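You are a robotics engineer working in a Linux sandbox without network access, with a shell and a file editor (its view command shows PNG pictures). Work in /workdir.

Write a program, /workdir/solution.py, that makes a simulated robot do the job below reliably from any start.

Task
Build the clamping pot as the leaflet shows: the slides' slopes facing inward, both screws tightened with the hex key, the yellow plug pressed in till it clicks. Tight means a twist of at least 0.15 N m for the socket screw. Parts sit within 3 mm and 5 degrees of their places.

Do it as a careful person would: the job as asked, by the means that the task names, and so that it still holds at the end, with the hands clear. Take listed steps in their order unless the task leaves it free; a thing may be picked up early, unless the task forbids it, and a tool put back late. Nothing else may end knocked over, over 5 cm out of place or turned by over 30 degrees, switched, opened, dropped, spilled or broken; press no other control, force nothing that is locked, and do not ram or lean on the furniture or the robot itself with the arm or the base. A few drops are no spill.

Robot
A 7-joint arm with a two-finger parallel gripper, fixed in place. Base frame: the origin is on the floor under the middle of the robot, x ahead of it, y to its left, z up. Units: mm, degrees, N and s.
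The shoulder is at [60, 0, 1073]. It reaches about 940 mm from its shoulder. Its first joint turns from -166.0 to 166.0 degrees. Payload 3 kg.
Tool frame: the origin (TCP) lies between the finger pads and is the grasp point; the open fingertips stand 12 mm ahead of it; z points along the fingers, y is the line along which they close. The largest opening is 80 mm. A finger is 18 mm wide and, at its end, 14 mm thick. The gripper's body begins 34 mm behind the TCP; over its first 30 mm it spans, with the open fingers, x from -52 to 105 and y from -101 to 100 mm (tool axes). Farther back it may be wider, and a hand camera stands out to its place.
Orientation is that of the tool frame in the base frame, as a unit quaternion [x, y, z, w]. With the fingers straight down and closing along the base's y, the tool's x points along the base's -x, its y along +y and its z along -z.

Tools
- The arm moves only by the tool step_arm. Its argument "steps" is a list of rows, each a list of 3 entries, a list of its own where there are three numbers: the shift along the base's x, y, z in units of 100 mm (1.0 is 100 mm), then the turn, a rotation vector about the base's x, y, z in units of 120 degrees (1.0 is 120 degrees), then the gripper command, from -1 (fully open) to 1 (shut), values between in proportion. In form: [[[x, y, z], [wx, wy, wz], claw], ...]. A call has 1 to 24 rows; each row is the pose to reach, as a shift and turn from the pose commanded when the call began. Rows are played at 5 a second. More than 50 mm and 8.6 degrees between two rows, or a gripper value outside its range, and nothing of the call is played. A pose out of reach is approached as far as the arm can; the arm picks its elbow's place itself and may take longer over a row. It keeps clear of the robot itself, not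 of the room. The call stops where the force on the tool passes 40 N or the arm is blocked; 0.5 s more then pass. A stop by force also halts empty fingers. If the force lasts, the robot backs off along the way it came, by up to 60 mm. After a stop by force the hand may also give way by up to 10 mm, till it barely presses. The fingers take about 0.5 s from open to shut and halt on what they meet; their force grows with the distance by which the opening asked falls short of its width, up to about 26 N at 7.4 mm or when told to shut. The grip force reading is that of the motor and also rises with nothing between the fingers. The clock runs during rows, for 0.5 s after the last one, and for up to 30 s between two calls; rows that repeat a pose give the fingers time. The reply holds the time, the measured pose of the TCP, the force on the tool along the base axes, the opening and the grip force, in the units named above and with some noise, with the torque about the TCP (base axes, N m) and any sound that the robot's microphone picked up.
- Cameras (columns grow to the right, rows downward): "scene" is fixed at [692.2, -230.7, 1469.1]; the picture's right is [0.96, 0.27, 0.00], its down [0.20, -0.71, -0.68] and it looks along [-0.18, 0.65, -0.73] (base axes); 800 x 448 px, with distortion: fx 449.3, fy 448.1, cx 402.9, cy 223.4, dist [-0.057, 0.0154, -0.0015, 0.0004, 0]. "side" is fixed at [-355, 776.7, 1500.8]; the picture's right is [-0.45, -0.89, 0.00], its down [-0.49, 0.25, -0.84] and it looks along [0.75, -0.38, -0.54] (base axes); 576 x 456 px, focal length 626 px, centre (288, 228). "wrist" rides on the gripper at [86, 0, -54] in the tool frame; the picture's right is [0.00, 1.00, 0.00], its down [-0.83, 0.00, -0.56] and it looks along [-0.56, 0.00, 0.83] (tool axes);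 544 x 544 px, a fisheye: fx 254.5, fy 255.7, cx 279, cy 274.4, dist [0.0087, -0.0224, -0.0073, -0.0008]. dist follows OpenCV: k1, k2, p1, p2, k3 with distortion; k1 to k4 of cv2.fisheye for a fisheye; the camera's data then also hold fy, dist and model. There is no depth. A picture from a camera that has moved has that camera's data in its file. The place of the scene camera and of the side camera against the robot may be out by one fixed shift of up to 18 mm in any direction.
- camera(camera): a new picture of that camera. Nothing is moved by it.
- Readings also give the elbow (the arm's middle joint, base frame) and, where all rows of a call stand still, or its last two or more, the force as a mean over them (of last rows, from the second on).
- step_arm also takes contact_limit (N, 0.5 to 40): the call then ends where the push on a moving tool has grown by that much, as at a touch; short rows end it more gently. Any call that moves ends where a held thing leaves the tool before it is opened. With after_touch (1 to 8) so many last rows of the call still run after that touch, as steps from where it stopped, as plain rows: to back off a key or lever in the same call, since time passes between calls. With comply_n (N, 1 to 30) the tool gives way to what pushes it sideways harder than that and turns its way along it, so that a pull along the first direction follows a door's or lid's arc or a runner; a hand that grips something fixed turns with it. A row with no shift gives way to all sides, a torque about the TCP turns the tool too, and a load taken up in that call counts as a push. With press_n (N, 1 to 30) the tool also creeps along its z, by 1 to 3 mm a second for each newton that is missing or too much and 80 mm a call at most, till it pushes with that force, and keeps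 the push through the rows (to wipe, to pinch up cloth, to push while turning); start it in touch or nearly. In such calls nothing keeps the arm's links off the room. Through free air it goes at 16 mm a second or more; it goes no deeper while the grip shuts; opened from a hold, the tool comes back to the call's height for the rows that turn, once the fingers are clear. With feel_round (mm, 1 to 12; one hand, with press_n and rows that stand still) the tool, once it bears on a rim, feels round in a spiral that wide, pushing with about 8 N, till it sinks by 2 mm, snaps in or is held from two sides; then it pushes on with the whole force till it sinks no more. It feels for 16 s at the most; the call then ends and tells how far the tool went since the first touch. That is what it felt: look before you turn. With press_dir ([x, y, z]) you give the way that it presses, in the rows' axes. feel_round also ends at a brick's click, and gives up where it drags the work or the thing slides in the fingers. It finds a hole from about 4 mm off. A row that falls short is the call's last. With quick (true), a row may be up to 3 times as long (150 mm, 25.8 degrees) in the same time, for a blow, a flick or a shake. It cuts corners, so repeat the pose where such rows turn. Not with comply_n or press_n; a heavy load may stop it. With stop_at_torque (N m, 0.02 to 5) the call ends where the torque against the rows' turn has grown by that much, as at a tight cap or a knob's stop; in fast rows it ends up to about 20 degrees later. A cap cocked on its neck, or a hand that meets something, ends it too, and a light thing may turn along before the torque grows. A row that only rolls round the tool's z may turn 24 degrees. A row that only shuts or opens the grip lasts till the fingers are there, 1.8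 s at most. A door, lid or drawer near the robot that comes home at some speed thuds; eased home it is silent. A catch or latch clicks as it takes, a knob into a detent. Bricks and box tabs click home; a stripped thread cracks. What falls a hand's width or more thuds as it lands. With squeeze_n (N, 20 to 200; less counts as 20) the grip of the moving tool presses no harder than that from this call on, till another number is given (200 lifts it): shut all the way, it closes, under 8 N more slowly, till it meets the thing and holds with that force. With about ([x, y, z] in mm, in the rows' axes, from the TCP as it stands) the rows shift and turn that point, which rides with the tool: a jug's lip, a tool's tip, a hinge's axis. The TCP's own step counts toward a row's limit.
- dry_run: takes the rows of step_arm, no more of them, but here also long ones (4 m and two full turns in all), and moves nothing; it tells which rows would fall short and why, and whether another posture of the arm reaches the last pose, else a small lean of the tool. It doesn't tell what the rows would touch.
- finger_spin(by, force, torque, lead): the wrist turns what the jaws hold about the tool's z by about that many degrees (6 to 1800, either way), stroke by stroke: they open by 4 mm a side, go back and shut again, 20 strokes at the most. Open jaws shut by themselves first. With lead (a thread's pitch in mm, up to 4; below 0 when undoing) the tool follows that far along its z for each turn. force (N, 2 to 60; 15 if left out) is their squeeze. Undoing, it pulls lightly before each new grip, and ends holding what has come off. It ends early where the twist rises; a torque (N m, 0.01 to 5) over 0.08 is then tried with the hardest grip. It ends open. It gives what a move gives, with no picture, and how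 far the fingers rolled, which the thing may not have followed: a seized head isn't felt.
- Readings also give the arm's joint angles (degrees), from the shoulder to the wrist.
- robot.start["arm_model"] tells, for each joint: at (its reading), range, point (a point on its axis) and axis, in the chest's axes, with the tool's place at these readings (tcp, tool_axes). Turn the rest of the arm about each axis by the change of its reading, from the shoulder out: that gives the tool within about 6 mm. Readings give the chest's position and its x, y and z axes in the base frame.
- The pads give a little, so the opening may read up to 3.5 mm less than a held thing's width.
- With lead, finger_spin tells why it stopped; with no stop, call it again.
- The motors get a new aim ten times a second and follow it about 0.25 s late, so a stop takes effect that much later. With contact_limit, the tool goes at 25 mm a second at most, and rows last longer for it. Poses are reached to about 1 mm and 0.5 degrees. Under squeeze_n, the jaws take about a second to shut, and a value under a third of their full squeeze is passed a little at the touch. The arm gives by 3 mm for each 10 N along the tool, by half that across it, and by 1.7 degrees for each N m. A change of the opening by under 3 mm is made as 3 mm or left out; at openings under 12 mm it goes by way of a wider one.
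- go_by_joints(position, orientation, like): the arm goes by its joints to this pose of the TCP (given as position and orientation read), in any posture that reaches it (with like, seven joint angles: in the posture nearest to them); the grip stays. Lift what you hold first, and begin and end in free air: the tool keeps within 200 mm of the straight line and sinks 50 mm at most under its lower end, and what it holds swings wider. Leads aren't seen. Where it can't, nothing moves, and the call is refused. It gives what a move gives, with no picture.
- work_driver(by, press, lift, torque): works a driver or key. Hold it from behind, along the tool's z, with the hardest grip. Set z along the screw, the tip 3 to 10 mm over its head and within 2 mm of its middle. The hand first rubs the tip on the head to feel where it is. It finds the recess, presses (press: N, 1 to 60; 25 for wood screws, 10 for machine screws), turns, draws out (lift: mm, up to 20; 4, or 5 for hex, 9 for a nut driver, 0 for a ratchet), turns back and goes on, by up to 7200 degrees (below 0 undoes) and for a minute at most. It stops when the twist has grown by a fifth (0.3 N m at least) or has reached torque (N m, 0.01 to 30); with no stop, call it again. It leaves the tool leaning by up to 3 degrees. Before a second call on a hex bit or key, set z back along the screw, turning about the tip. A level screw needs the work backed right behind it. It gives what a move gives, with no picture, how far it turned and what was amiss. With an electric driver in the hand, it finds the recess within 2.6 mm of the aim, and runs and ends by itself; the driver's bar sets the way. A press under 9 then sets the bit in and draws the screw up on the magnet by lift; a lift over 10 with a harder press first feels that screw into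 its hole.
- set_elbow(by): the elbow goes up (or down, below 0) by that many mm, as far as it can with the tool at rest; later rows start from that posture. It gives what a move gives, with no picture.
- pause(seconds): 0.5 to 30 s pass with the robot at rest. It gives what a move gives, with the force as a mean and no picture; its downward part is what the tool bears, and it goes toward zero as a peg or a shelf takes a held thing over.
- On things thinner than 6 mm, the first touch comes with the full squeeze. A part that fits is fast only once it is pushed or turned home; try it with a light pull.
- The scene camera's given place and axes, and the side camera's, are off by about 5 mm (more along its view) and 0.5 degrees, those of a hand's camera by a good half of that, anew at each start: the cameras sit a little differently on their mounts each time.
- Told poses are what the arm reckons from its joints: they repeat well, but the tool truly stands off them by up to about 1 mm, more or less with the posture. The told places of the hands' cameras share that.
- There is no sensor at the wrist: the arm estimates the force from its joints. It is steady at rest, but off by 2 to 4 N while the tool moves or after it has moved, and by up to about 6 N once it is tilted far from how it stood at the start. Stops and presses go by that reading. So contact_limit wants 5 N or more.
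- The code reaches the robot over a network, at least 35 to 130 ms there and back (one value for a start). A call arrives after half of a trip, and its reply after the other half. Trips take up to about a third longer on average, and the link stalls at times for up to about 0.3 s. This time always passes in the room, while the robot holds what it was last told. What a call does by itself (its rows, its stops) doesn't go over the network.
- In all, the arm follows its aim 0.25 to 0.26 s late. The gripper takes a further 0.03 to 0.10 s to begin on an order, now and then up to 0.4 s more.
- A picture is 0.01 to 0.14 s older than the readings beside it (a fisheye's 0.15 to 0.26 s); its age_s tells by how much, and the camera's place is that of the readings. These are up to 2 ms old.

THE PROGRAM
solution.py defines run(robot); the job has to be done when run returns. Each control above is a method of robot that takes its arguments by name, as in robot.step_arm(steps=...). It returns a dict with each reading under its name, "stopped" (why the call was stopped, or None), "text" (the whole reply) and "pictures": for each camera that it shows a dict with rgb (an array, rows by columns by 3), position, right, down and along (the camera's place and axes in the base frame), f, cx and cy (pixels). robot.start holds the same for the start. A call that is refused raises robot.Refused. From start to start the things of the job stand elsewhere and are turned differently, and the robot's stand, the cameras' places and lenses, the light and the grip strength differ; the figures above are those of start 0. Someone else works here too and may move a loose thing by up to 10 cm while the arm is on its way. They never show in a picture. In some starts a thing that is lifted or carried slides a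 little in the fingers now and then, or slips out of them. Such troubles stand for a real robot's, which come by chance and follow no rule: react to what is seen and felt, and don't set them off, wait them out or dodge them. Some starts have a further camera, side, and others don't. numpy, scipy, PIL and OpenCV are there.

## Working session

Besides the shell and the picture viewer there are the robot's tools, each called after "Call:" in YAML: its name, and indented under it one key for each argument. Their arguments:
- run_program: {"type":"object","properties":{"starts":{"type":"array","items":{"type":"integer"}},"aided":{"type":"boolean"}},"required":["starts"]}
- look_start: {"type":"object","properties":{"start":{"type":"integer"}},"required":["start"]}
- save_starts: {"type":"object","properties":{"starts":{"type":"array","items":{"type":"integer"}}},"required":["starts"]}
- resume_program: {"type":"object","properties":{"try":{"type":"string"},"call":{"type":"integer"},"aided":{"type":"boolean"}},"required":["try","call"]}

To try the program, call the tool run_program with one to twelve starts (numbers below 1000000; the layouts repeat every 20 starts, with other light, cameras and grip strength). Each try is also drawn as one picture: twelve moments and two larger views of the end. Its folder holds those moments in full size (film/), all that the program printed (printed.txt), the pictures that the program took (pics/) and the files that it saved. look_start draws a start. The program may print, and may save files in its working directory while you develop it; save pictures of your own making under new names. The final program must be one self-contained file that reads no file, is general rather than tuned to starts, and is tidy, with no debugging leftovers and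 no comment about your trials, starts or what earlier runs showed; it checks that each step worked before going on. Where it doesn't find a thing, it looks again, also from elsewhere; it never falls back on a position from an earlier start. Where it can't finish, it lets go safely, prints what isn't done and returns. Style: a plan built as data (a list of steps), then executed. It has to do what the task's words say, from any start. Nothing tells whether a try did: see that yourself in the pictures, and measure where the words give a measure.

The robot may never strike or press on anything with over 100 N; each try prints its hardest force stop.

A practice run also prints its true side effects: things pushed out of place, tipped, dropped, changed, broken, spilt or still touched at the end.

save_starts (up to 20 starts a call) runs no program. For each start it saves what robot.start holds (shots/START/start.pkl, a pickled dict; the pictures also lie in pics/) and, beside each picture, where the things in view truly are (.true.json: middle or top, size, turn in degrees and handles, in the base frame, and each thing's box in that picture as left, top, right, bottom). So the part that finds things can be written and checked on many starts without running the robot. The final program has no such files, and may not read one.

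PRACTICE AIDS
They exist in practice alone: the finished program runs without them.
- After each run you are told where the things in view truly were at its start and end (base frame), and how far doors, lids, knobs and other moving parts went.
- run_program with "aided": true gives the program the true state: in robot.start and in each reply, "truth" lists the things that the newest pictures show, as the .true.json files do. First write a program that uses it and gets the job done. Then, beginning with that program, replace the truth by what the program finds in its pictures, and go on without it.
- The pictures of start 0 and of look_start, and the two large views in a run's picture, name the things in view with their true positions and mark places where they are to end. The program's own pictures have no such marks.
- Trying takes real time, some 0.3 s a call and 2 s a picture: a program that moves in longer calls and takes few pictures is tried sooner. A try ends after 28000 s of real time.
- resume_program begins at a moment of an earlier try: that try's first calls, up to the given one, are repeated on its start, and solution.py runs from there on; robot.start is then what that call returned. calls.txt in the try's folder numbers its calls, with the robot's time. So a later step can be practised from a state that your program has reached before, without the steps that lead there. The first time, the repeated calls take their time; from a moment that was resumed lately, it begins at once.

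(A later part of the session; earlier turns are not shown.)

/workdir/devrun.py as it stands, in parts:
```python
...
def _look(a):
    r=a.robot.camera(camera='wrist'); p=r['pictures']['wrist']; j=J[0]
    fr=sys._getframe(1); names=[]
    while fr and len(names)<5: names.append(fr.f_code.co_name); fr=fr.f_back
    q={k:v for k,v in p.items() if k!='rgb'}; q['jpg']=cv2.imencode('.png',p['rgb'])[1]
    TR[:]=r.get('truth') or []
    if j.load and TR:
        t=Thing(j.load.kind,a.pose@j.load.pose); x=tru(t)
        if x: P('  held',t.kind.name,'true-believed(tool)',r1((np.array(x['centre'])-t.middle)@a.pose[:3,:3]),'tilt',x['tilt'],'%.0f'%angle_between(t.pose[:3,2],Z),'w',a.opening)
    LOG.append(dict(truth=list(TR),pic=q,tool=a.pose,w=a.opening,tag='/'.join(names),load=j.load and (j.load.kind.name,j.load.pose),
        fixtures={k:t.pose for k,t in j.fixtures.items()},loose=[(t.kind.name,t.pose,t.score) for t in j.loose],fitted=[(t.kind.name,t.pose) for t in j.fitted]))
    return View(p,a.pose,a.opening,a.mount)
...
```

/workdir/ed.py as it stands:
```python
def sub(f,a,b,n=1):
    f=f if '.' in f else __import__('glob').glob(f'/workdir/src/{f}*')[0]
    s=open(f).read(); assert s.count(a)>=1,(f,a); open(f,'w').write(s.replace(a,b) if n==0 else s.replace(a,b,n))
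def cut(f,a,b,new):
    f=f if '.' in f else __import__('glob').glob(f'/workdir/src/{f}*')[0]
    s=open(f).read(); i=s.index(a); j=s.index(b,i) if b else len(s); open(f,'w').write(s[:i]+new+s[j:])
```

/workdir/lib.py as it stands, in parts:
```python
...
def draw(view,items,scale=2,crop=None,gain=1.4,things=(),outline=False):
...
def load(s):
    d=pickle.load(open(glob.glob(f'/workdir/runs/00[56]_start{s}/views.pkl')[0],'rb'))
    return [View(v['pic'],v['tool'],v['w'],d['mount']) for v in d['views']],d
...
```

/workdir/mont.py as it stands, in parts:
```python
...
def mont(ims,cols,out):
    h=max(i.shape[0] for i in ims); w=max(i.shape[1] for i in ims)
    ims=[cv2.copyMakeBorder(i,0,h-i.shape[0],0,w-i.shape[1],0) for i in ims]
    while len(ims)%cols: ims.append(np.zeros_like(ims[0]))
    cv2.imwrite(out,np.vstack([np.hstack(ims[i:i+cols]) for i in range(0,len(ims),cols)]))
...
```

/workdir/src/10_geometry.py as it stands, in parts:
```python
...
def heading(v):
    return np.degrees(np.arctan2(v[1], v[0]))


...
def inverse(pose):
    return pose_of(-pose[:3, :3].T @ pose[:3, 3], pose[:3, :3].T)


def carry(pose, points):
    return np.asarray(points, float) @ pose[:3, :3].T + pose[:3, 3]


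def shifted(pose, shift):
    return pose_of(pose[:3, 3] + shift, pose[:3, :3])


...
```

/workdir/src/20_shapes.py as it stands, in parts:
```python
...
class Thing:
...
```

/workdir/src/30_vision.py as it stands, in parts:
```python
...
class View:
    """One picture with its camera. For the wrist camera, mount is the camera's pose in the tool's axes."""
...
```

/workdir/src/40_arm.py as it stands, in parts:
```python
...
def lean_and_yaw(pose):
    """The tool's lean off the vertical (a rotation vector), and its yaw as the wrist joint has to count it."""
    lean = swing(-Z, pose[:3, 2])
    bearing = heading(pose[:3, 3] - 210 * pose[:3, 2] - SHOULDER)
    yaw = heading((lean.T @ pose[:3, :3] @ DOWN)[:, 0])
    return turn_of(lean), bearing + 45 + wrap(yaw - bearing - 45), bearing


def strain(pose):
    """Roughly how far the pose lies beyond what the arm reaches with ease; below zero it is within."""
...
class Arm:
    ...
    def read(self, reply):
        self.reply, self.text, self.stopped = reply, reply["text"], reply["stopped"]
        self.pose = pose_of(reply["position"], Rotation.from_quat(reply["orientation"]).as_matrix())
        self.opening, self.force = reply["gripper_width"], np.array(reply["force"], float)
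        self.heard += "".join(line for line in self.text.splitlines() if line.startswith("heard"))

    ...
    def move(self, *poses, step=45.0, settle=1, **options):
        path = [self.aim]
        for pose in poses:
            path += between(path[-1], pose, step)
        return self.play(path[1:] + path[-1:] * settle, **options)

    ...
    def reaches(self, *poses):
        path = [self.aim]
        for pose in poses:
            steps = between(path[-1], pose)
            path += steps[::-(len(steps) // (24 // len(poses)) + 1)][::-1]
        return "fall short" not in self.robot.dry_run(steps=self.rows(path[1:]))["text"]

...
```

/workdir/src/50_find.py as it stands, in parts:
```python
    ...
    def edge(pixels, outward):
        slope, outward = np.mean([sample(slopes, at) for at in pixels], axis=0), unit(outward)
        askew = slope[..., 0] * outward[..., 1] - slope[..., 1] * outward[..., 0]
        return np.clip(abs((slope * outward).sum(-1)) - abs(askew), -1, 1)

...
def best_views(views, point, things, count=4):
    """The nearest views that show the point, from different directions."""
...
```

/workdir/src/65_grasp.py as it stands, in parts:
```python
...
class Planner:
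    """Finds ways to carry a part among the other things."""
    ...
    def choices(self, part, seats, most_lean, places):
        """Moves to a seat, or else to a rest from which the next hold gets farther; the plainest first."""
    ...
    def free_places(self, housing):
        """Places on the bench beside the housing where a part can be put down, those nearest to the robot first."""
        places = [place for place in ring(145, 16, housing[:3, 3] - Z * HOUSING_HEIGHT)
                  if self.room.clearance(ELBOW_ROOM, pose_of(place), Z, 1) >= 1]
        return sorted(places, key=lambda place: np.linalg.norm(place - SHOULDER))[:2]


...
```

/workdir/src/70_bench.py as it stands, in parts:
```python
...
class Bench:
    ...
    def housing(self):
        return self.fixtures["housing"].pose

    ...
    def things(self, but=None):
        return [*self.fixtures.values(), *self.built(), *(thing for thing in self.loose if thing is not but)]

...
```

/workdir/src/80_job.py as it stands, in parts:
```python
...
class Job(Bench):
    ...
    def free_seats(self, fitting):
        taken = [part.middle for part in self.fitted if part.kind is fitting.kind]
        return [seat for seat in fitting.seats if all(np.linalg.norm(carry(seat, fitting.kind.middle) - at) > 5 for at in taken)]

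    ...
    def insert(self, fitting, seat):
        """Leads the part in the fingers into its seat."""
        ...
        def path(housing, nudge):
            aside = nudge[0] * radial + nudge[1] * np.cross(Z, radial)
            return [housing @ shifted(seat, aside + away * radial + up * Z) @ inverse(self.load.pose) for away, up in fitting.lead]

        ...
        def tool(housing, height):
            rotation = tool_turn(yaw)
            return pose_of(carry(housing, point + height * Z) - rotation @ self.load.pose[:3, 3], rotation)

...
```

```bash
cd /workdir && cat >> lib.py <<'E'
def log(run):
    d=pickle.load(open(glob.glob(f'/workdir/runs/{run}/log.pkl')[0],'rb')); V=[]
    class L(list):
        def __getitem__(s,i):
            if isinstance(i,slice): return [s[k] for k in range(*i.indices(len(s)))]
            e=list.__getitem__(s,i)
            if 'view' not in e:
                p=dict(e['pic'],rgb=cv2.imdecode(e['pic']['jpg'],1)); v=View(p,e['tool'],e['w'],d['mount']); v.e=e; v.tag=e['tag']; e['view']=v
            return e['view']
    V=L(d['views']); V.raw=d['views']; return V
def bench_at(v):
    e=v.e; b=Job.__new__(Job); b.arm=Arm.__new__(Arm); b.arm.mount=inverse(v.tool)@v.pose; b.arm.first_picture=dict(e['pic'],rgb=v.image); b.arm.pose=b.arm.aim=v.tool; b.arm.opening=e['w']
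    b.fixtures={k:Thing(KINDS[k],p) for k,p in e['fixtures'].items()}; b.loose=[Thing(KINDS[n],p,sc) for n,p,sc in e['loose']]
    b.fitted=[Thing(KINDS[n],p) for n,p in e['fitted']]; b.load=e['load'] and Thing(KINDS[e['load'][0]],e['load'][1]); return b
def tr(v,name): return [(x['centre'],x['tilt'],x['yaw']) for x in v.e.get('truth',[]) if name in x['name']]
E
cat mont.py; python3 -c "
exec(open('lib.py').read())
V=log('019_start65')
for i in range(183,200):
    print(i,V[i].tag[:30],tr(V[i],'key'))
V3=log('019_start63')
for i in range(117,153,3): print(i,tr(V3[i],'pin'))
"
```

```text
import sys,cv2,numpy as np
def mont(ims,cols,out):
    h=max(i.shape[0] for i in ims); w=max(i.shape[1] for i in ims)
    ims=[cv2.copyMakeBorder(i,0,h-i.shape[0],0,w-i.shape[1],0) for i in ims]
    while len(ims)%cols: ims.append(np.zeros_like(ims[0]))
    cv2.imwrite(out,np.vstack([np.hstack(ims[i:i+cols]) for i in range(0,len(ims),cols)]))
if __name__=='__main__':
    ims=[]
    for f in sys.argv[3:]:
        im=cv2.imread(f); cv2.putText(im,f.split('/')[-1][:-4],(4,16),0,.5,(0,255,0),1); ims.append(im)
    mont(ims,int(sys.argv[2]),sys.argv[1])
183 take/g/work/persist/tighten_sc []
184 look_from/look_at/look_closely []
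185 look_from/look_at/look_closely []
186 look_from/look_at/look_closely []
187 look_from/look_at/scan/survey/ []
188 look_from/look_at/scan/survey/ []
189 look_from/look_at/scan/survey/ []
190 look_from/look_at/scan/survey/ []
191 look_from/look_at/scan/survey/ []
192 look_from/look_at/scan/survey/ []
193 look_from/look_at/scan/survey/ []
194 look_from/look_at/scan/survey/ []
195 look_from/look_at/scan/survey/ []
196 look_from/look_at/scan/survey/ []
197 look_from/look_at/scan/survey/ []
198 look_from/look_at/scan/survey/ []
199 look_from/look_at/scan/survey/ []
117 [([540.0, 227.0, 755.0], 0, 171.0), ([594.0, 420.0, 744.0], 90, 174.0)]
120 [([540.0, 227.0, 755.0], 0, 171.0), ([594.0, 420.0, 744.0], 90, 174.0)]
123 [([540.0, 227.0, 755.0], 0, 171.0), ([594.0, 420.0, 744.0], 90, 174.0)]
126 [([510.0, 413.0, 744.0], 90, -140.0), ([594.0, 420.0, 744.0], 90, 174.0)]
129 [([510.0, 413.0, 744.0], 90, -140.0), ([594.0, 420.0, 744.0], 90, 174.0)]
132 [([510.0, 413.0, 744.0], 90, -140.0), ([594.0, 420.0, 744.0], 90, 174.0)]
135 [([510.0, 413.0, 744.0], 90, -140.0), ([594.0, 420.0, 744.0], 90, 174.0)]
138 [([510.0, 413.0, 744.0], 90, -140.0), ([594.0, 420.0, 744.0], 90, 174.0)]
141 [([510.0, 413.0, 744.0], 90, -140.0), ([594.0, 420.0, 744.0], 90, 174.0)]
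144 [([510.0, 413.0, 744.0], 90, -140.0), ([594.0, 420.0, 744.0], 90, 174.0)]
147 [([510.0, 413.0, 744.0], 90, -140.0), ([594.0, 420.0, 744.0], 90, 174.0)]
150 [([510.0, 413.0, 744.0], 90, -140.0), ([594.0, 420.0, 744.0], 90, 174.0)]
```

```bash
cd /workdir && python3 -c "
exec(open('lib.py').read())
V=log('019_start65'); V3=log('019_start63')
ims=[draw(V[i],[],scale=1) for i in (180,184,185,186)]
c=[(510,413,744),(594,420,744)]
for p in c:
    vs=best_views([V3[i] for i in range(131,181)],np.array(p,float)+3*Z,bench_at(V3[153]).things(),4)
    cs=[cv2.resize(draw(v,[],scale=4,crop=(p,45)),(272,272),interpolation=cv2.INTER_AREA) for v in vs]
    while len(cs)<4: cs.append(cs[0]*0)
    ims.append(np.vstack([np.hstack(cs[:2]),np.hstack(cs[2:])]))
mont(ims,3,'/tmp/a.png')
"
```

```text
(no output)
```

View /tmp/a.png

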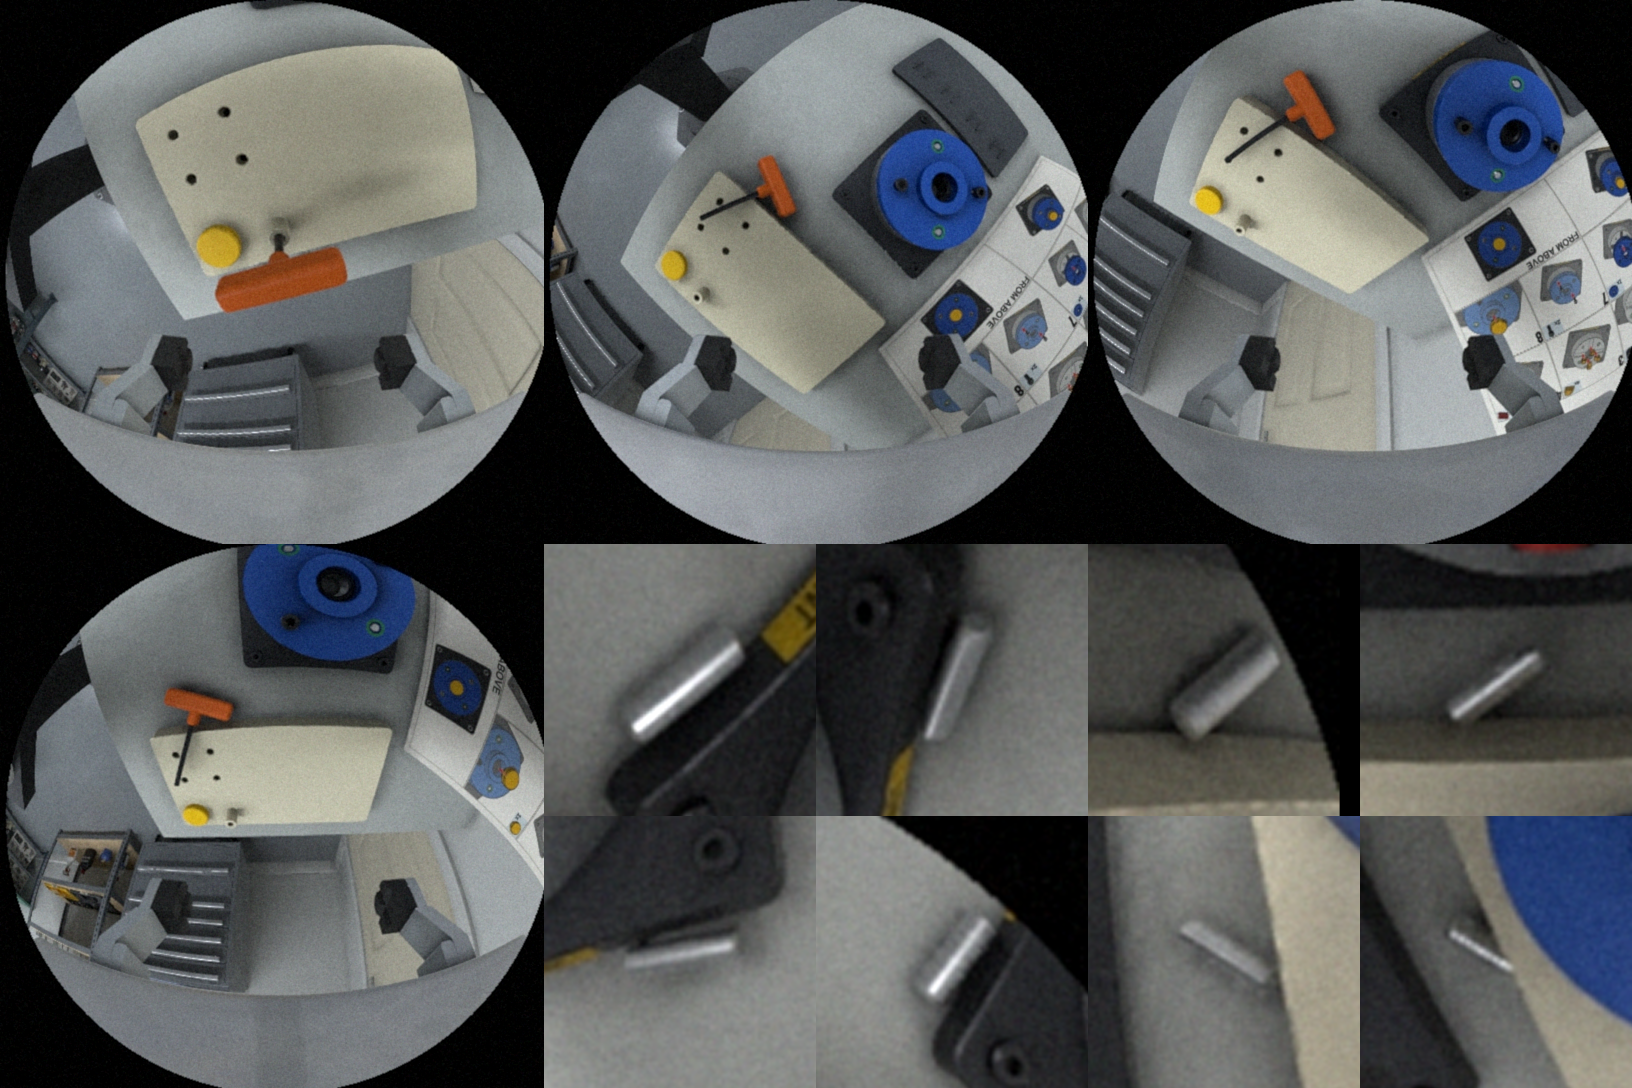

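```bash
cd /workdir
f(){ grep -v elbow runs/019_start$1/printed.txt | sed -n "/$2/,/$3/p" | sed -e 's/true-believed(tool)//' -e 's/  */ /g' -e 's/; the commanded.* | F/ F/'| cut -c1-130; }; f 64 "confirm key" "END" | grep -v see_pot; echo; f 62 "confirm key" END | grep -v see_pot; tail -22 runs/019_start64/driver.txt | cut -c1-250
```

```text
[902 #164] confirm key [672.8, 298.5, 835.7] (0, '0.62', [0.5, -0.2, -0.1], 'lean 1', None)
[902 #164] move 0/0 -> 0/0 w 18.5 40 cost 0.0 ways 1
[907 #165] take key 0.41 [0.3, -0.2, 0.0] [-0.0, -0.0, -1.0]
[917 #165] took w 17.6 17.6 [-0.5, 0.0, 0.0]
[920 #166] key_over 0.48 [-1.2, -1.1, 0.0, 0.4, 0.5, 0.0]
[977 #166] STOP | turned: 51.0 F [-0.4, -0.1, -1.9] w 17.6 at [30.7, -34.0, 31.9]
[985 #167] key_over 0.52 [0.7, -0.2, 0.1, 0.2, -0.1, 0.0]
[1049 #167] STOP the bit has found no recess | turned: 0.0 stopped: the bit has found no recess F [-1.2, -0.2, 0.5] w 17.6 at [31.
[1052 #168] key_over 0.52 [0.0, -0.6, 0.1, 0.2, 0.2, 0.0]
[1116 #168] STOP | turned: 342.0 F [-2.1, -1.1, -2.1] w 17.6 at [31.2, -32.8, 31.3]
[1123 #169] key_over 0.52 [0.3, -0.1, 0.1, 0.4, -0.4, 0.0]
[1150 #169] STOP the bit has found no recess | turned: 0.0 stopped: the bit has found no recess F [-1.8, -1.9, 6.8] w 17.4 at [31.
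[1156 #170] key_over 0.51 [0.1, -0.9, 0.0, 0.2, 0.0, 0.0]
[1220 #170] STOP the bit has found no recess | turned: 0.0 stopped: the bit has found no recess F [-1.1, 0.7, 1.3] w 17.6 at [30.5
[1223 #171] key_over 0.52 [0.1, -0.4, 0.0, 0.2, -0.0, 0.0]
[1287 #171] STOP the bit has found no recess | turned: 0.0 stopped: the bit has found no recess F [-0.3, 0.2, 0.9] w 17.6 at [33.1
[1290 #172] key_over 0.52 [0.0, -0.2, 0.1, -0.1, 0.0, 0.0]
[1355 #172] STOP the bit has found no recess | turned: 0.0 stopped: the bit has found no recess F [-0.7, 0.5, 0.4] w 17.6 at [34.8
[1358 #173] key_over 0.52 [-0.1, -0.5, -0.1, -0.0, 0.3, 0.0]
[1422 #173] STOP the bit has found no recess | turned: 0.0 stopped: the bit has found no recess F [-0.5, -0.1, 1.3] w 17.6 at [30.
[1424 #174] key_over 0.52 [0.1, -0.3, 0.0, -0.1, -0.0, 0.0]
[1488 #174] STOP the bit has found no recess | turned: 0.0 stopped: the bit has found no recess F [-0.4, 0.7, 1.2] w 17.6 at [30.7
[1491 #175] key_over 0.51 [-0.0, -0.6, -0.0, 0.0, 0.0, 0.0]
[1556 #175] STOP the bit has found no recess | turned: 0.0 stopped: the bit has found no recess F [-0.5, 0.5, 0.9] w 17.6 at [23.7
Stopped: a screw did not get tight. Not done: tighten both screws with the hex key; put the key back; put the plug into the cover;
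[1562 #175] STOP stopped in row 7: the force on the tool passed its limit at 40 N (the readi | F [-2.0, -0.7, 3.2] w 17.6 at [135.
[1562 #175] END cpu 81 wall 2173

[1023 #162] confirm key [672.3, 167.1, 836.6] (0, '0.61', [0.8, -0.1, -0.3], 'lean 1', None)
[1023 #162] move 0/0 -> 0/0 w 18.5 40 cost 0.0 ways 1
[1030 #163] take key 0.41 [0.5, 0.1, 0.0] [0.0, -0.0, 1.0]
[1040 #163] took w 17.7 17.7 [0.3, 0.0, 0.2]
[1043 #164] key_over 0.44 [0.3, 0.8, 0.1, 0.0, -0.7, 0.0]
[1099 #164] STOP the bit has found no recess | turned: 0.0 stopped: the bit has found no recess F [-2.7, -0.8, 4.2] w 17.7 at [33.
[1105 #165] key_over 0.44 [-0.0, -1.0, -0.0, -0.0, -0.4, -0.0]
[1163 #165] STOP | turned: 352.0 F [-2.5, 0.4, -1.7] w 17.7 at [34.1, -32.6, 31.5]
[1169 #166] key_over 0.46 [-0.1, -0.3, 0.1, -0.1, 0.4, 0.0]
[1222 #166] STOP | turned: 555.0 F [-2.7, -1.3, -0.6] w 17.7 at [34.5, -34.0, 28.9]
[1228 #167] key_over 0.42 [-0.1, 0.1, 0.0, 0.2, 0.4, 0.0]
[1278 #167] STOP the twist has grown | turned: 452.0 F [-2.9, -1.0, -0.2] w 17.7 at [33.4, -29.2, 20.3]
[1283 #168] key_over 0.41 [-0.5, -0.5, 0.1, -0.5, 0.6, -0.0]
[1342 #168] STOP | turned: 615.0 F [-3.0, -0.2, -1.3] w 17.7 at [-29.3, 30.3, 30.6]
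[1349 #169] key_over 0.43 [-0.3, -0.4, 0.1, -0.3, 0.3, 0.0]
[1413 #169] STOP the bit has found no recess | turned: 0.0 stopped: the bit has found no recess F [-1.2, 0.1, 0.6] w 17.7 at [-31.
[1417 #170] key_over 0.42 [0.2, -0.3, 0.1, -0.1, -0.3, 0.0]
[1481 #170] STOP the bit has found no recess | turned: 0.0 stopped: the bit has found no recess F [-2.5, -0.1, -0.5] w 17.7 at [-2
[1485 #171] key_over 0.45 [0.1, -0.6, 0.2, -0.8, -0.0, 0.0]
[1549 #171] STOP the bit has found no recess | turned: 0.0 stopped: the bit has found no recess F [-3.2, -0.7, -0.7] w 17.7 at [-2
[1552 #172] key_over 0.45 [0.1, -1.2, 0.1, -0.4, -0.4, 0.0]
[1602 #172] STOP | turned: 604.0 F [-1.7, -1.3, -1.6] w 17.7 at [-29.8, 28.8, 26.6]
[1610 #173] key_over 0.45 [-0.5, -1.3, 0.1, -0.1, 0.6, -0.0]
[1644 #173] STOP the twist has grown | turned: 113.0 F [-3.3, -1.5, -0.9] w 17.7 at [-35.7, 34.4, 20.6]
Done: tighten both screws with the hex key.
[1651 #173] STOP stopped in row 8: the force on the tool changed by as much as was asked; th | F [-2.8, -0.6, 0.5] w 17.7 at [244.
[1657 #173] STOP stopped in row 4: it sank and bears again, or is held from two sides; the c | the tool went since the first touch
[1658 #173] STOP stopped in row 4: the force on the tool changed by as much as was asked; th | F [-2.8, -1.2, 1.3] w 17.7 at [242.
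Stopped: the key did not go into its holder. Not done: put the key back; put the plug into the cover; press the plug in till it cl
[1662 #173] STOP stopped in row 5: the force on the tool passed its limit at 47 N (the readi | F [2.0, -4.1, -5.1] w 18.0 at [209.
[1662 #173] END cpu 64 wall 2344
joint angles: [27.3, 28.5, 23.6, 106.8, -15.2, 47.8, -33.9]
elbow: [237.8, 129.1, 1314.1]
chest position: [-0.0, -0.0, 1073.0]
chest axes: [[1.0, 0.0, 0.0], [0.0, 1.0, 0.0], [0.0, 0.0, 1.0]]
turned: 0.0
stopped: the bit has found no recess
----
t: 1555.8
position: [476.8, 479.0, 907.5]
orientation: [0.9, 0.435, 0.001, -0.002]
force: [-0.5, 0.5, 0.9]
mean force: [-0.58, 0.07, 3.73]
moment: [-0.23, -0.11, -0.11]
gripper_width: 17.6
gripper_force: 39.9
joint angles: [6.6, 36.3, 47.4, 106.3, -33.4, 52.1, -161.8]
elbow: [284.0, 87.0, 1294.2]
chest position: [-0.0, -0.0, 1073.0]
chest axes: [[1.0, 0.0, 0.0], [0.0, 1.0, 0.0], [0.0, 0.0, 1.0]]
turned: 0.0
stopped: the bit has found no recess
----
```

```bash
cd /workdir && grep -v elbow runs/019_start61/printed.txt | sed -n '/293 #52/,/560/p' | grep -E "confirm|move|STOP|let go" | cut -c1-140 | head -20; cat > /tmp/t.py <<'E'
exec(open('/workdir/lib.py').read())
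V=log('019_start61'); b=bench_at(V[119]); part=[t for t in b.loose if t.kind.name=='slide'][0]
f=SLIDES_IN; seats=b.free_seats(f); print(len(seats),part.middle,heading(part.pose[:,0]))
goals=[b.housing@shifted(s,0.7*Z) for s in seats]; pl=Planner(b.things(part))
for m in itertools.islice(pl.choices(part,goals,15,pl.free_places(b.housing)),4):
    e=m.goal@inverse(m.held); print(m.cost,m.settled is not None,[ (round(lean_and_yaw(p)[1]-lean_and_yaw(p)[2]),round(strain(p))) for p in (m.tool,e)], lean_and_yaw(b.arm.aim)[1]-lean_and_yaw(b.arm.aim)[2])
E
python3 /tmp/t.py; grep -n "dry_run" runs/019_start61/calls.txt | tail -8
```

```text
[296 #53] let go at [0.8, -26.3, 1.7] F [2.5, -1.0, -0.9]
[318 #59] confirm slide [510.6, 510.5, 746.7] (3, '0.65', [-1.0, -0.5, 0.3], 'lean 89', [0.3, -1.0, 1.0])
[318 #59] move -9/0 -> 50/-0 w 22 28.0 cost 6.7 stage ways 1
[342 #60] let go at [29.9, 142.0, -33.1] F [1.4, -0.6, -1.0]
[360 #63] confirm slide [448.1, 316.0, 746.9] (0, '0.65', [-7.7, 0.6, 0.7], 'lean 1', [0.6, -0.5, 0.4])
[360 #63] move -0/0 -> -0/0 w 16 28.0 cost 0.7 stage ways 1
[386 #64] let go at [-25.9, 142.5, -35.8] F [0.0, 0.1, -0.3]
[400 #67] confirm slide [488.1, 276.0, 746.9] (0, '0.58', [-0.9, 1.0, 0.4], 'lean 1', [-0.2, -0.9, 0.7])
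[400 #67] move -1/0 -> -0/0 w 16 28.0 cost 0.5 stage ways 1
[424 #68] let go at [-26.2, 142.7, -35.7] F [0.7, 0.5, -0.8]
[437 #71] confirm slide [488.1, 276.0, 746.9] (0, '0.65', [-1.6, 0.7, 0.8], 'lean 1', [0.5, -0.7, 0.4])
[437 #71] move -0/1 -> -0/0 w 16 28.0 cost 0.6 stage ways 1
[461 #72] let go at [-26.6, 142.8, -36.2] F [0.5, -1.3, -0.6]
[474 #75] confirm slide [488.1, 276.0, 746.9] (0, '0.63', [-0.6, 0.9, 0.7], 'lean 1', [0.5, -0.8, 0.5])
[474 #75] move -1/-1 -> -0/0 w 16 28.0 cost 0.6 stage ways 1
[498 #76] let go at [-27.0, 142.6, -36.4] F [-0.4, -0.4, 0.7]
[512 #79] confirm slide [488.1, 276.0, 746.9] (0, '0.66', [-1.2, 0.1, 0.6], 'lean 0', [0.0, -1.1, 0.5])
[512 #79] move -0/0 -> -0/0 w 16 28.0 cost 0.5 stage ways 1
[535 #80] let go at [-26.9, 142.3, -36.5] F [0.2, -0.4, 0.0]
[548 #83] confirm slide [488.1, 276.0, 746.9] (0, '0.67', [-0.5, 0.8, 0.6], 'lean 1', [0.4, -0.8, 0.5])
1 [487.   276.72 747.64] 43.693816207272555
1.1168412225503015 False [(11, -87), (95, -100)] 10.49062452791754
1.545625052632311 False [(10, -115), (92, -103)] 10.49062452791754
1.6863633532767721 False [(11, -56), (98, -97)] 10.49062452791754
2.6906923216206993 False [(191, -4), (-85, -20)] 10.49062452791754
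720:720 1032.1 s dry_run
721:721 1033.0 s dry_run
722:722 1033.1 s dry_run
723:723 1033.1 s dry_run
724:724 1033.2 s dry_run
725:725 1033.2 s dry_run
726:726 1033.3 s dry_run
727:727 1036.3 s dry_run
```

```bash
cd /workdir && f(){ grep -v elbow runs/019_start$1/printed.txt | sed -n "/$2/,/$3/p" | sed -e 's/true-believed(tool)//' -e 's/  */ /g' -e 's/; the commanded.* | F/ F/' -e 's/: the force on the tool changed.*|//' | cut -c1-110; }; f 60 "445 #83" "465 #86" | grep -v "load \["; f 60 "582 #103" "596 #105" | grep -v "load \["; f 62 "654 #104" "668 #106" | grep -v "load \["; for s in 60 62 63 64 65; do grep -E "inspect (slide|spring)|let go" runs/019_start$s/printed.txt | grep -B1 inspect | grep -v "^--" | sed -e 's/.*let go at/L/' -e 's/.*inspect/I/' -e 's/\] \[.*/]/' -e 's/ F .*//' | tr '\n' ' '; echo; done
```

```text
[445 #83] held spring [1.0, 0.6, -1.1] tilt 90 90 w 14.8
[445 #84] see_load spring 0.35 [0.0, 0.0, 0.1] [0.0, 0.0, 0.0]
[445 #84] see_load* spring 0.58 [-0.3, 0.0, -0.3] [0.0, 7.0, 0.0]
[445 #84] see_pot 0.87 [0.3, 0.6, 0.0, 0.0, -0.0, -0.0]
[452 #84] held spring [-0.9, 0.1, -0.5] tilt 105 90 w 14.8
[452 #85] see_load spring 0.21 [0.0, 0.0, 0.1] [-0.0, 0.0, -0.0]
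[452 #85] see_load* spring 0.51 [-1.0, 0.1, 0.5] [0.0, 5.0, 0.0]
[452 #85] see_pot 0.78 [0.1, 0.4, 0.3, 0.1, -0.1, -0.1]
[458 #85] held spring [-1.6, 0.5, 0.4] tilt 105 90 w 14.8
[458 #86] see_load spring 0.24 [0.0, 0.0, 0.1] [0.0, 0.0, 0.0]
[458 #86] see_load* spring 0.52 [-0.8, 0.2, 0.3] [0.0, 5.0, 1.0]
[458 #86] see_pot 0.78 [0.1, 0.6, 0.3, 0.1, -0.1, -0.2]
[465 #86] held spring [-1.7, 0.4, -0.1] tilt 105 90 w 14.8
[582 #103] held spring [1.2, 0.3, -1.9] tilt 90 90 w 14.8
[582 #104] see_load spring 0.19 [-0.0, -0.0, -0.1] [-0.0, -0.0, 0.0]
[582 #104] see_load* spring 0.35 [-0.4, -0.1, -0.4] [-0.0, 5.0, 0.0]
[582 #104] see_pot 0.79 [-0.0, -0.4, 0.4, 0.1, -0.0, 0.2]
[588 #104] STOP stopped in row 15 F [2.5, -0.1, 2.3] w 14.8 at [50.5, 0.1, 6.3]
[589 #104] held spring [-1.4, 0.6, -0.4] tilt 103 90 w 14.8
[589 #105] see_load spring 0.29 [0.0, -0.0, 0.1] [0.0, 0.0, 0.0]
[589 #105] see_load* spring 0.41 [-0.3, -0.0, -0.2] [-0.0, 6.0, -0.0]
[589 #105] see_pot 0.67 [0.3, -0.1, 0.2, 0.1, -0.0, 0.0]
[596 #105] held spring [-0.9, 0.8, -0.6] tilt 103 90 w 14.8
[654 #104] held spring [0.5, 0.3, -1.1] tilt 89 90 w 14.7
[654 #105] see_load spring 0.23 [0.0, -0.0, 0.1] [-0.0, 0.0, 0.0]
[654 #105] see_load* spring 0.42 [-0.3, -0.1, -0.1] [0.0, 7.0, 0.0]
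[654 #105] see_pot 0.79 [-0.2, -0.2, 0.0, 0.1, -0.0, 0.3]
[660 #105] STOP stopped in row 15 F [-2.3, -1.5, 0.2] w 14.7 at [48.9, -0.2, 5.3]
[661 #105] held spring [-1.0, 0.1, 0.4] tilt 96 90 w 14.7
[661 #106] see_load spring 0.27 [0.0, -0.0, 0.1] [-0.0, 0.0, -0.0]
[661 #106] see_load* spring 0.37 [-0.1, 0.1, -0.0] [-0.0, 4.0, -0.0]
[661 #106] see_pot 0.76 [0.0, 0.0, -0.4, 0.0, -0.0, -0.0]
[666 #106] STOP stopped in row 14: the force on the tool passed its limit at 40 N (the read | F [-0.3, -1.4, -
[668 #106] held spring [-1.8, -0.2, -0.0] tilt 96 90 w 14.7
L [-0.3, -26.2, 1.6] I slide 0.78 [-0.5, 0.1, 0.6] L [27.3, -0.3, 1.9] I slide 0.70 [0.5, -0.8, 0.8] L [-26.4, 0.2, 1.9] I slide 0.76 [-0.3, 0.0, 0.5] L [0.3, 26.7, 2.0] I slide 0.81 [-0.1, 0.2, 0.3] L [0.8, 47.7, 3.0] I spring 0.77 [-0.0, -1.3, 0.7] L [-0.5, -48.4, 4.3] I spring 0.70 [0.0, -0.2, -0.3] L [-48.3, 0.9, 3.5] I spring 0.66 [0.1, 0.6, 0.1] L [47.2, 0.6, 4.1] I spring 0.71 [-0.7, 0.3, 0.3] 
L [-0.2, -27.0, 1.3] I slide 0.80 [-0.8, 0.2, 0.6] L [27.0, 0.1, 1.0] I slide 0.78 [0.5, -0.5, 0.8] L [-26.8, 0.0, 2.9] I slide 0.83 [-0.7, -0.3, 0.8] L [-0.2, 26.2, 1.5] I slide 0.77 [0.1, 0.8, -0.3] L [0.3, -48.8, 4.2] I spring 0.91 [0.3, 0.7, 0.2] L [-0.5, 48.2, 3.0] I spring 0.78 [-0.5, -0.2, 0.5] L [-47.8, 0.3, 2.6] I spring 0.71 [0.4, 0.4, 0.3] L [48.0, 0.5, 3.6] I spring 0.72 [-0.9, -0.4, 1.2] 
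L [-0.0, 26.3, 1.4] I slide 0.76 [-0.2, 0.3, 0.1] L [-0.0, -26.1, 0.6] I slide 0.84 [-0.6, -0.6, 0.3] L [-25.6, -0.2, 1.3] I slide 0.72 [0.4, -0.8, 0.8] L [26.6, 0.1, 1.9] I slide 0.78 [-0.1, -0.5, 0.8] L [-0.7, 47.2, 3.9] I spring 0.70 [-0.7, -0.8, 0.0] L [-0.4, -48.2, 3.2] I spring 0.69 [-0.4, -0.3, -0.5] L [-47.9, -0.4, 3.1] I spring 0.80 [1.3, -0.0, -0.3] L [47.4, 0.1, 3.3] I spring 0.79 [-0.8, -0.6, 0.9] 
L [26.6, 0.3, 1.8] I slide 0.70 [0.6, -0.6, 0.7] L [0.1, 26.3, 0.9] I slide 0.67 [0.7, 0.5, 0.6] L [-0.3, -26.6, 1.7] I slide 0.74 [0.0, 0.5, -0.0] L [-26.0, 0.0, 1.0] I slide 0.69 [0.1, -0.8, 1.0] L [48.1, -0.3, 3.3] I spring 0.80 [-0.2, -1.0, 0.1] L [-48.6, 1.0, 3.6] I spring 0.84 [1.1, 0.1, 0.6] L [0.0, -48.2, 3.3] I spring 0.80 [0.5, 0.8, -0.0] L [0.1, 47.6, 3.6] I spring 0.77 [1.0, -0.4, 1.0] 
L [-0.0, -27.4, 1.4] I slide 0.79 [-0.4, -1.6, 0.3] L [26.2, 0.3, 1.6] I slide 0.70 [-0.1, 0.5, 0.6] L [-26.0, 0.2, 1.3] I slide 0.76 [0.5, 0.3, 0.9] L [0.1, 25.9, 1.4] I slide 0.75 [0.4, -0.4, 0.5] L [0.7, -48.4, 3.8] I spring 0.80 [-0.8, -0.1, 0.2] L [0.4, 47.8, 3.4] I spring 0.80 [-0.0, -1.7, -0.3] L [48.1, 0.1, 3.1] I spring 0.75 [-0.9, -0.2, -0.2] L [-47.6, 0.6, 3.3] I spring 0.78 [0.6, 1.0, 0.6] 
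```

```bash
cd /workdir && ls runs/019_start61/pics | sed -n '1,8p'; ls runs/019_start61/pics | grep -c wrist.png; cat > solution.py <<'E'
exec(open('/workdir/lib.py').read())
def run(robot):
    V=log('019_start61'); b=bench_at(V[118]); part=[t for t in bench_at(V[119]).loose if t.kind.name=='slide'][0]
    arm=Arm(robot); arm.move(shifted(V[118].tool,100*Z),V[118].tool,settle=2); print(arm.reply['joint angles'])
    goals=[b.housing@shifted(s,0.7*Z) for s in b.free_seats(SLIDES_IN)]; pl=Planner([t for t in b.things() if t.kind.name!='slide' or t not in b.loose])
    f=robot.dry_run
    class R:
        def dry_run(s,**k):
            r=f(**k); print(r['text'][:400]); return r
    arm.robot=R()
    for m in itertools.islice(pl.choices(part,goals,15,pl.free_places(b.housing)),3):
        e=m.goal@inverse(m.held); print(e[:3,3],m.tool[:3,3])
        arm.reaches(shifted(m.tool, m.way[-1]), m.tool, shifted(e, 40 * Z), e)
E
```

```text
000_scene.json
000_scene.png
000_side.json
000_side.png
000_wrist.json
000_wrist.png
002_wrist.json
002_wrist.png
137
```

Call:
run_program:
  starts: [61]
  aided: true

```text
start 61: the program ran to its end; ended at 5 s after 4 calls; force stops 0; side effects: none; picture: runs/020_start61/film.png
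truly, at the start (base frame, mm): pot housing middle [569.0, 396.0, 762.0], turned -44.0 degrees; bronze slide middle [399.0, 607.0, 760.0], turned -44.0 degrees; die spring middle [394.0, 462.0, 760.0], turned 47.0 degrees; bronze slide middle [340.0, 571.0, 748.0], turned 41.0 degrees; die spring middle [428.0, 499.0, 760.0], turned 47.0 degrees; bronze slide middle [419.0, 575.0, 760.0], turned -43.0 degrees; die spring middle [461.0, 536.0, 760.0], turned 47.0 degrees; bronze slide middle [510.0, 509.0, 748.0], turned 61.0 degrees; die spring middle [495.0, 572.0, 760.0], turned 47.0 degrees; centre bush middle [631.0, 250.0, 779.0], turned -45.0 degrees; pot cover middle [727.0, 281.0, 780.0], turned -45.0 degrees; dowel pin middle [651.0, 329.0, 755.0], turned 143.0 degrees; dowel pin middle [590.0, 56.0, 755.0], turned 175.0 degrees; socket screw middle [522.0, 197.0, 745.0], turned 51.0 degrees; socket screw middle [798.0, 227.0, 745.0], turned -73.0 degrees; chip plug middle [635.0, 119.0, 766.0], turned -45.0 degrees
truly, at the end (base frame, mm): pot housing middle [569.0, 396.0, 762.0], turned -44.0 degrees; bronze slide middle [399.0, 607.0, 760.0], turned -44.0 degrees; die spring middle [394.0, 462.0, 760.0], turned 47.0 degrees; bronze slide middle [340.0, 571.0, 748.0], turned 41.0 degrees; die spring middle [428.0, 499.0, 760.0], turned 47.0 degrees; bronze slide middle [419.0, 575.0, 760.0], turned -43.0 degrees; die spring middle [461.0, 536.0, 760.0], turned 47.0 degrees; bronze slide middle [510.0, 509.0, 748.0], turned 61.0 degrees; die spring middle [495.0, 572.0, 760.0], turned 47.0 degrees; centre bush middle [631.0, 250.0, 779.0], turned -45.0 degrees; pot cover middle [727.0, 281.0, 780.0], turned -45.0 degrees; dowel pin middle [651.0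, 329.0, 755.0], turned 143.0 degrees; dowel pin middle [590.0, 56.0, 755.0], turned 175.0 degrees; socket screw middle [522.0, 197.0, 745.0], turned 51.0 degrees; socket screw middle [798.0, 227.0, 745.0], turned -73.0 degrees; chip plug middle [635.0, 119.0, 766.0], turned -45.0 degrees
[48.6, 28.5, -21.3, 128.2, 52.6, 39.2, 40.7]
[547.19 417.81 797.82] [490.05 279.7  760.85]
would fall short: row 11, 12 (row 11: joint 7 at its end (1 is at the shoulder); short by 12.0 mm and 98.0 degrees; another posture of the arm reaches the last pose)
[547.59 417.41 797.61] [489.65 279.31 760.63]
would fall short: row 12, 13 (row 12: joint 7 at its end (1 is at the shoulder); short by 10.0 mm and 96.0 degrees; another posture of the arm reaches the last pose)
[546.73 418.27 797.67] [490.53 280.15 760.7 ]
would fall short: row 12, 13 (row 12: joint 7 at its end (1 is at the shoulder); short by 11.0 mm and 100.0 degrees; another posture of the arm reaches the last pose)
```

```bash
cd /workdir
python3 - <<'E'
import sys; sys.path.insert(0,'/workdir')
from ed import *
sub('lib.py',"p=dict(e['pic'],rgb=cv2.imdecode(e['pic']['jpg'],1));","p=dict(e['pic'],rgb=cv2.imdecode(e['pic']['jpg'],1) if 'jpg' in e['pic'] else cv2.imread(files[i])[...,::-1].copy());")
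sub('lib.py',"; V=[]\n    class L","; files=sorted(glob.glob(f'/workdir/runs/{run}/pics/*_wrist.png'),key=lambda f:int(f.split('/')[-1].split('_')[0]))[1:]\n    class L")
E
python3 -c "
exec(open('lib.py').read())
ims=[]
for r in ('018_start54','019_start60','019_start62','019_start64'):
    V=log(r); ks=[i for i,e in enumerate(V.raw) if e['tag'].startswith('key_over')]
    L=V.raw[ks[0]]['load'][1]
    files=sorted(glob.glob(f'runs/{r}/pics/*_wrist.png'),key=lambda f:int(f.split('/')[-1].split('_')[0]))[1:]
    print(len(files),len(V),abs(cv2.imread(files[ks[0]])[...,::-1].astype(int)-V[ks[0]].image).max())
    for i in (ks[0],ks[1],ks[3],ks[-2],ks[-1]):
        v=V[i]; p=v.tool@L
        ims.append(cv2.resize(draw(v,[(KEY_SHAFT,p)],scale=6,crop=(carry(p,3*Z),32),gain=2),(300,300),interpolation=cv2.INTER_AREA))
mont(ims,5,'/tmp/a.png')
"
```

```text
187 187 0
209 209 0
173 173 0
175 175 0
```

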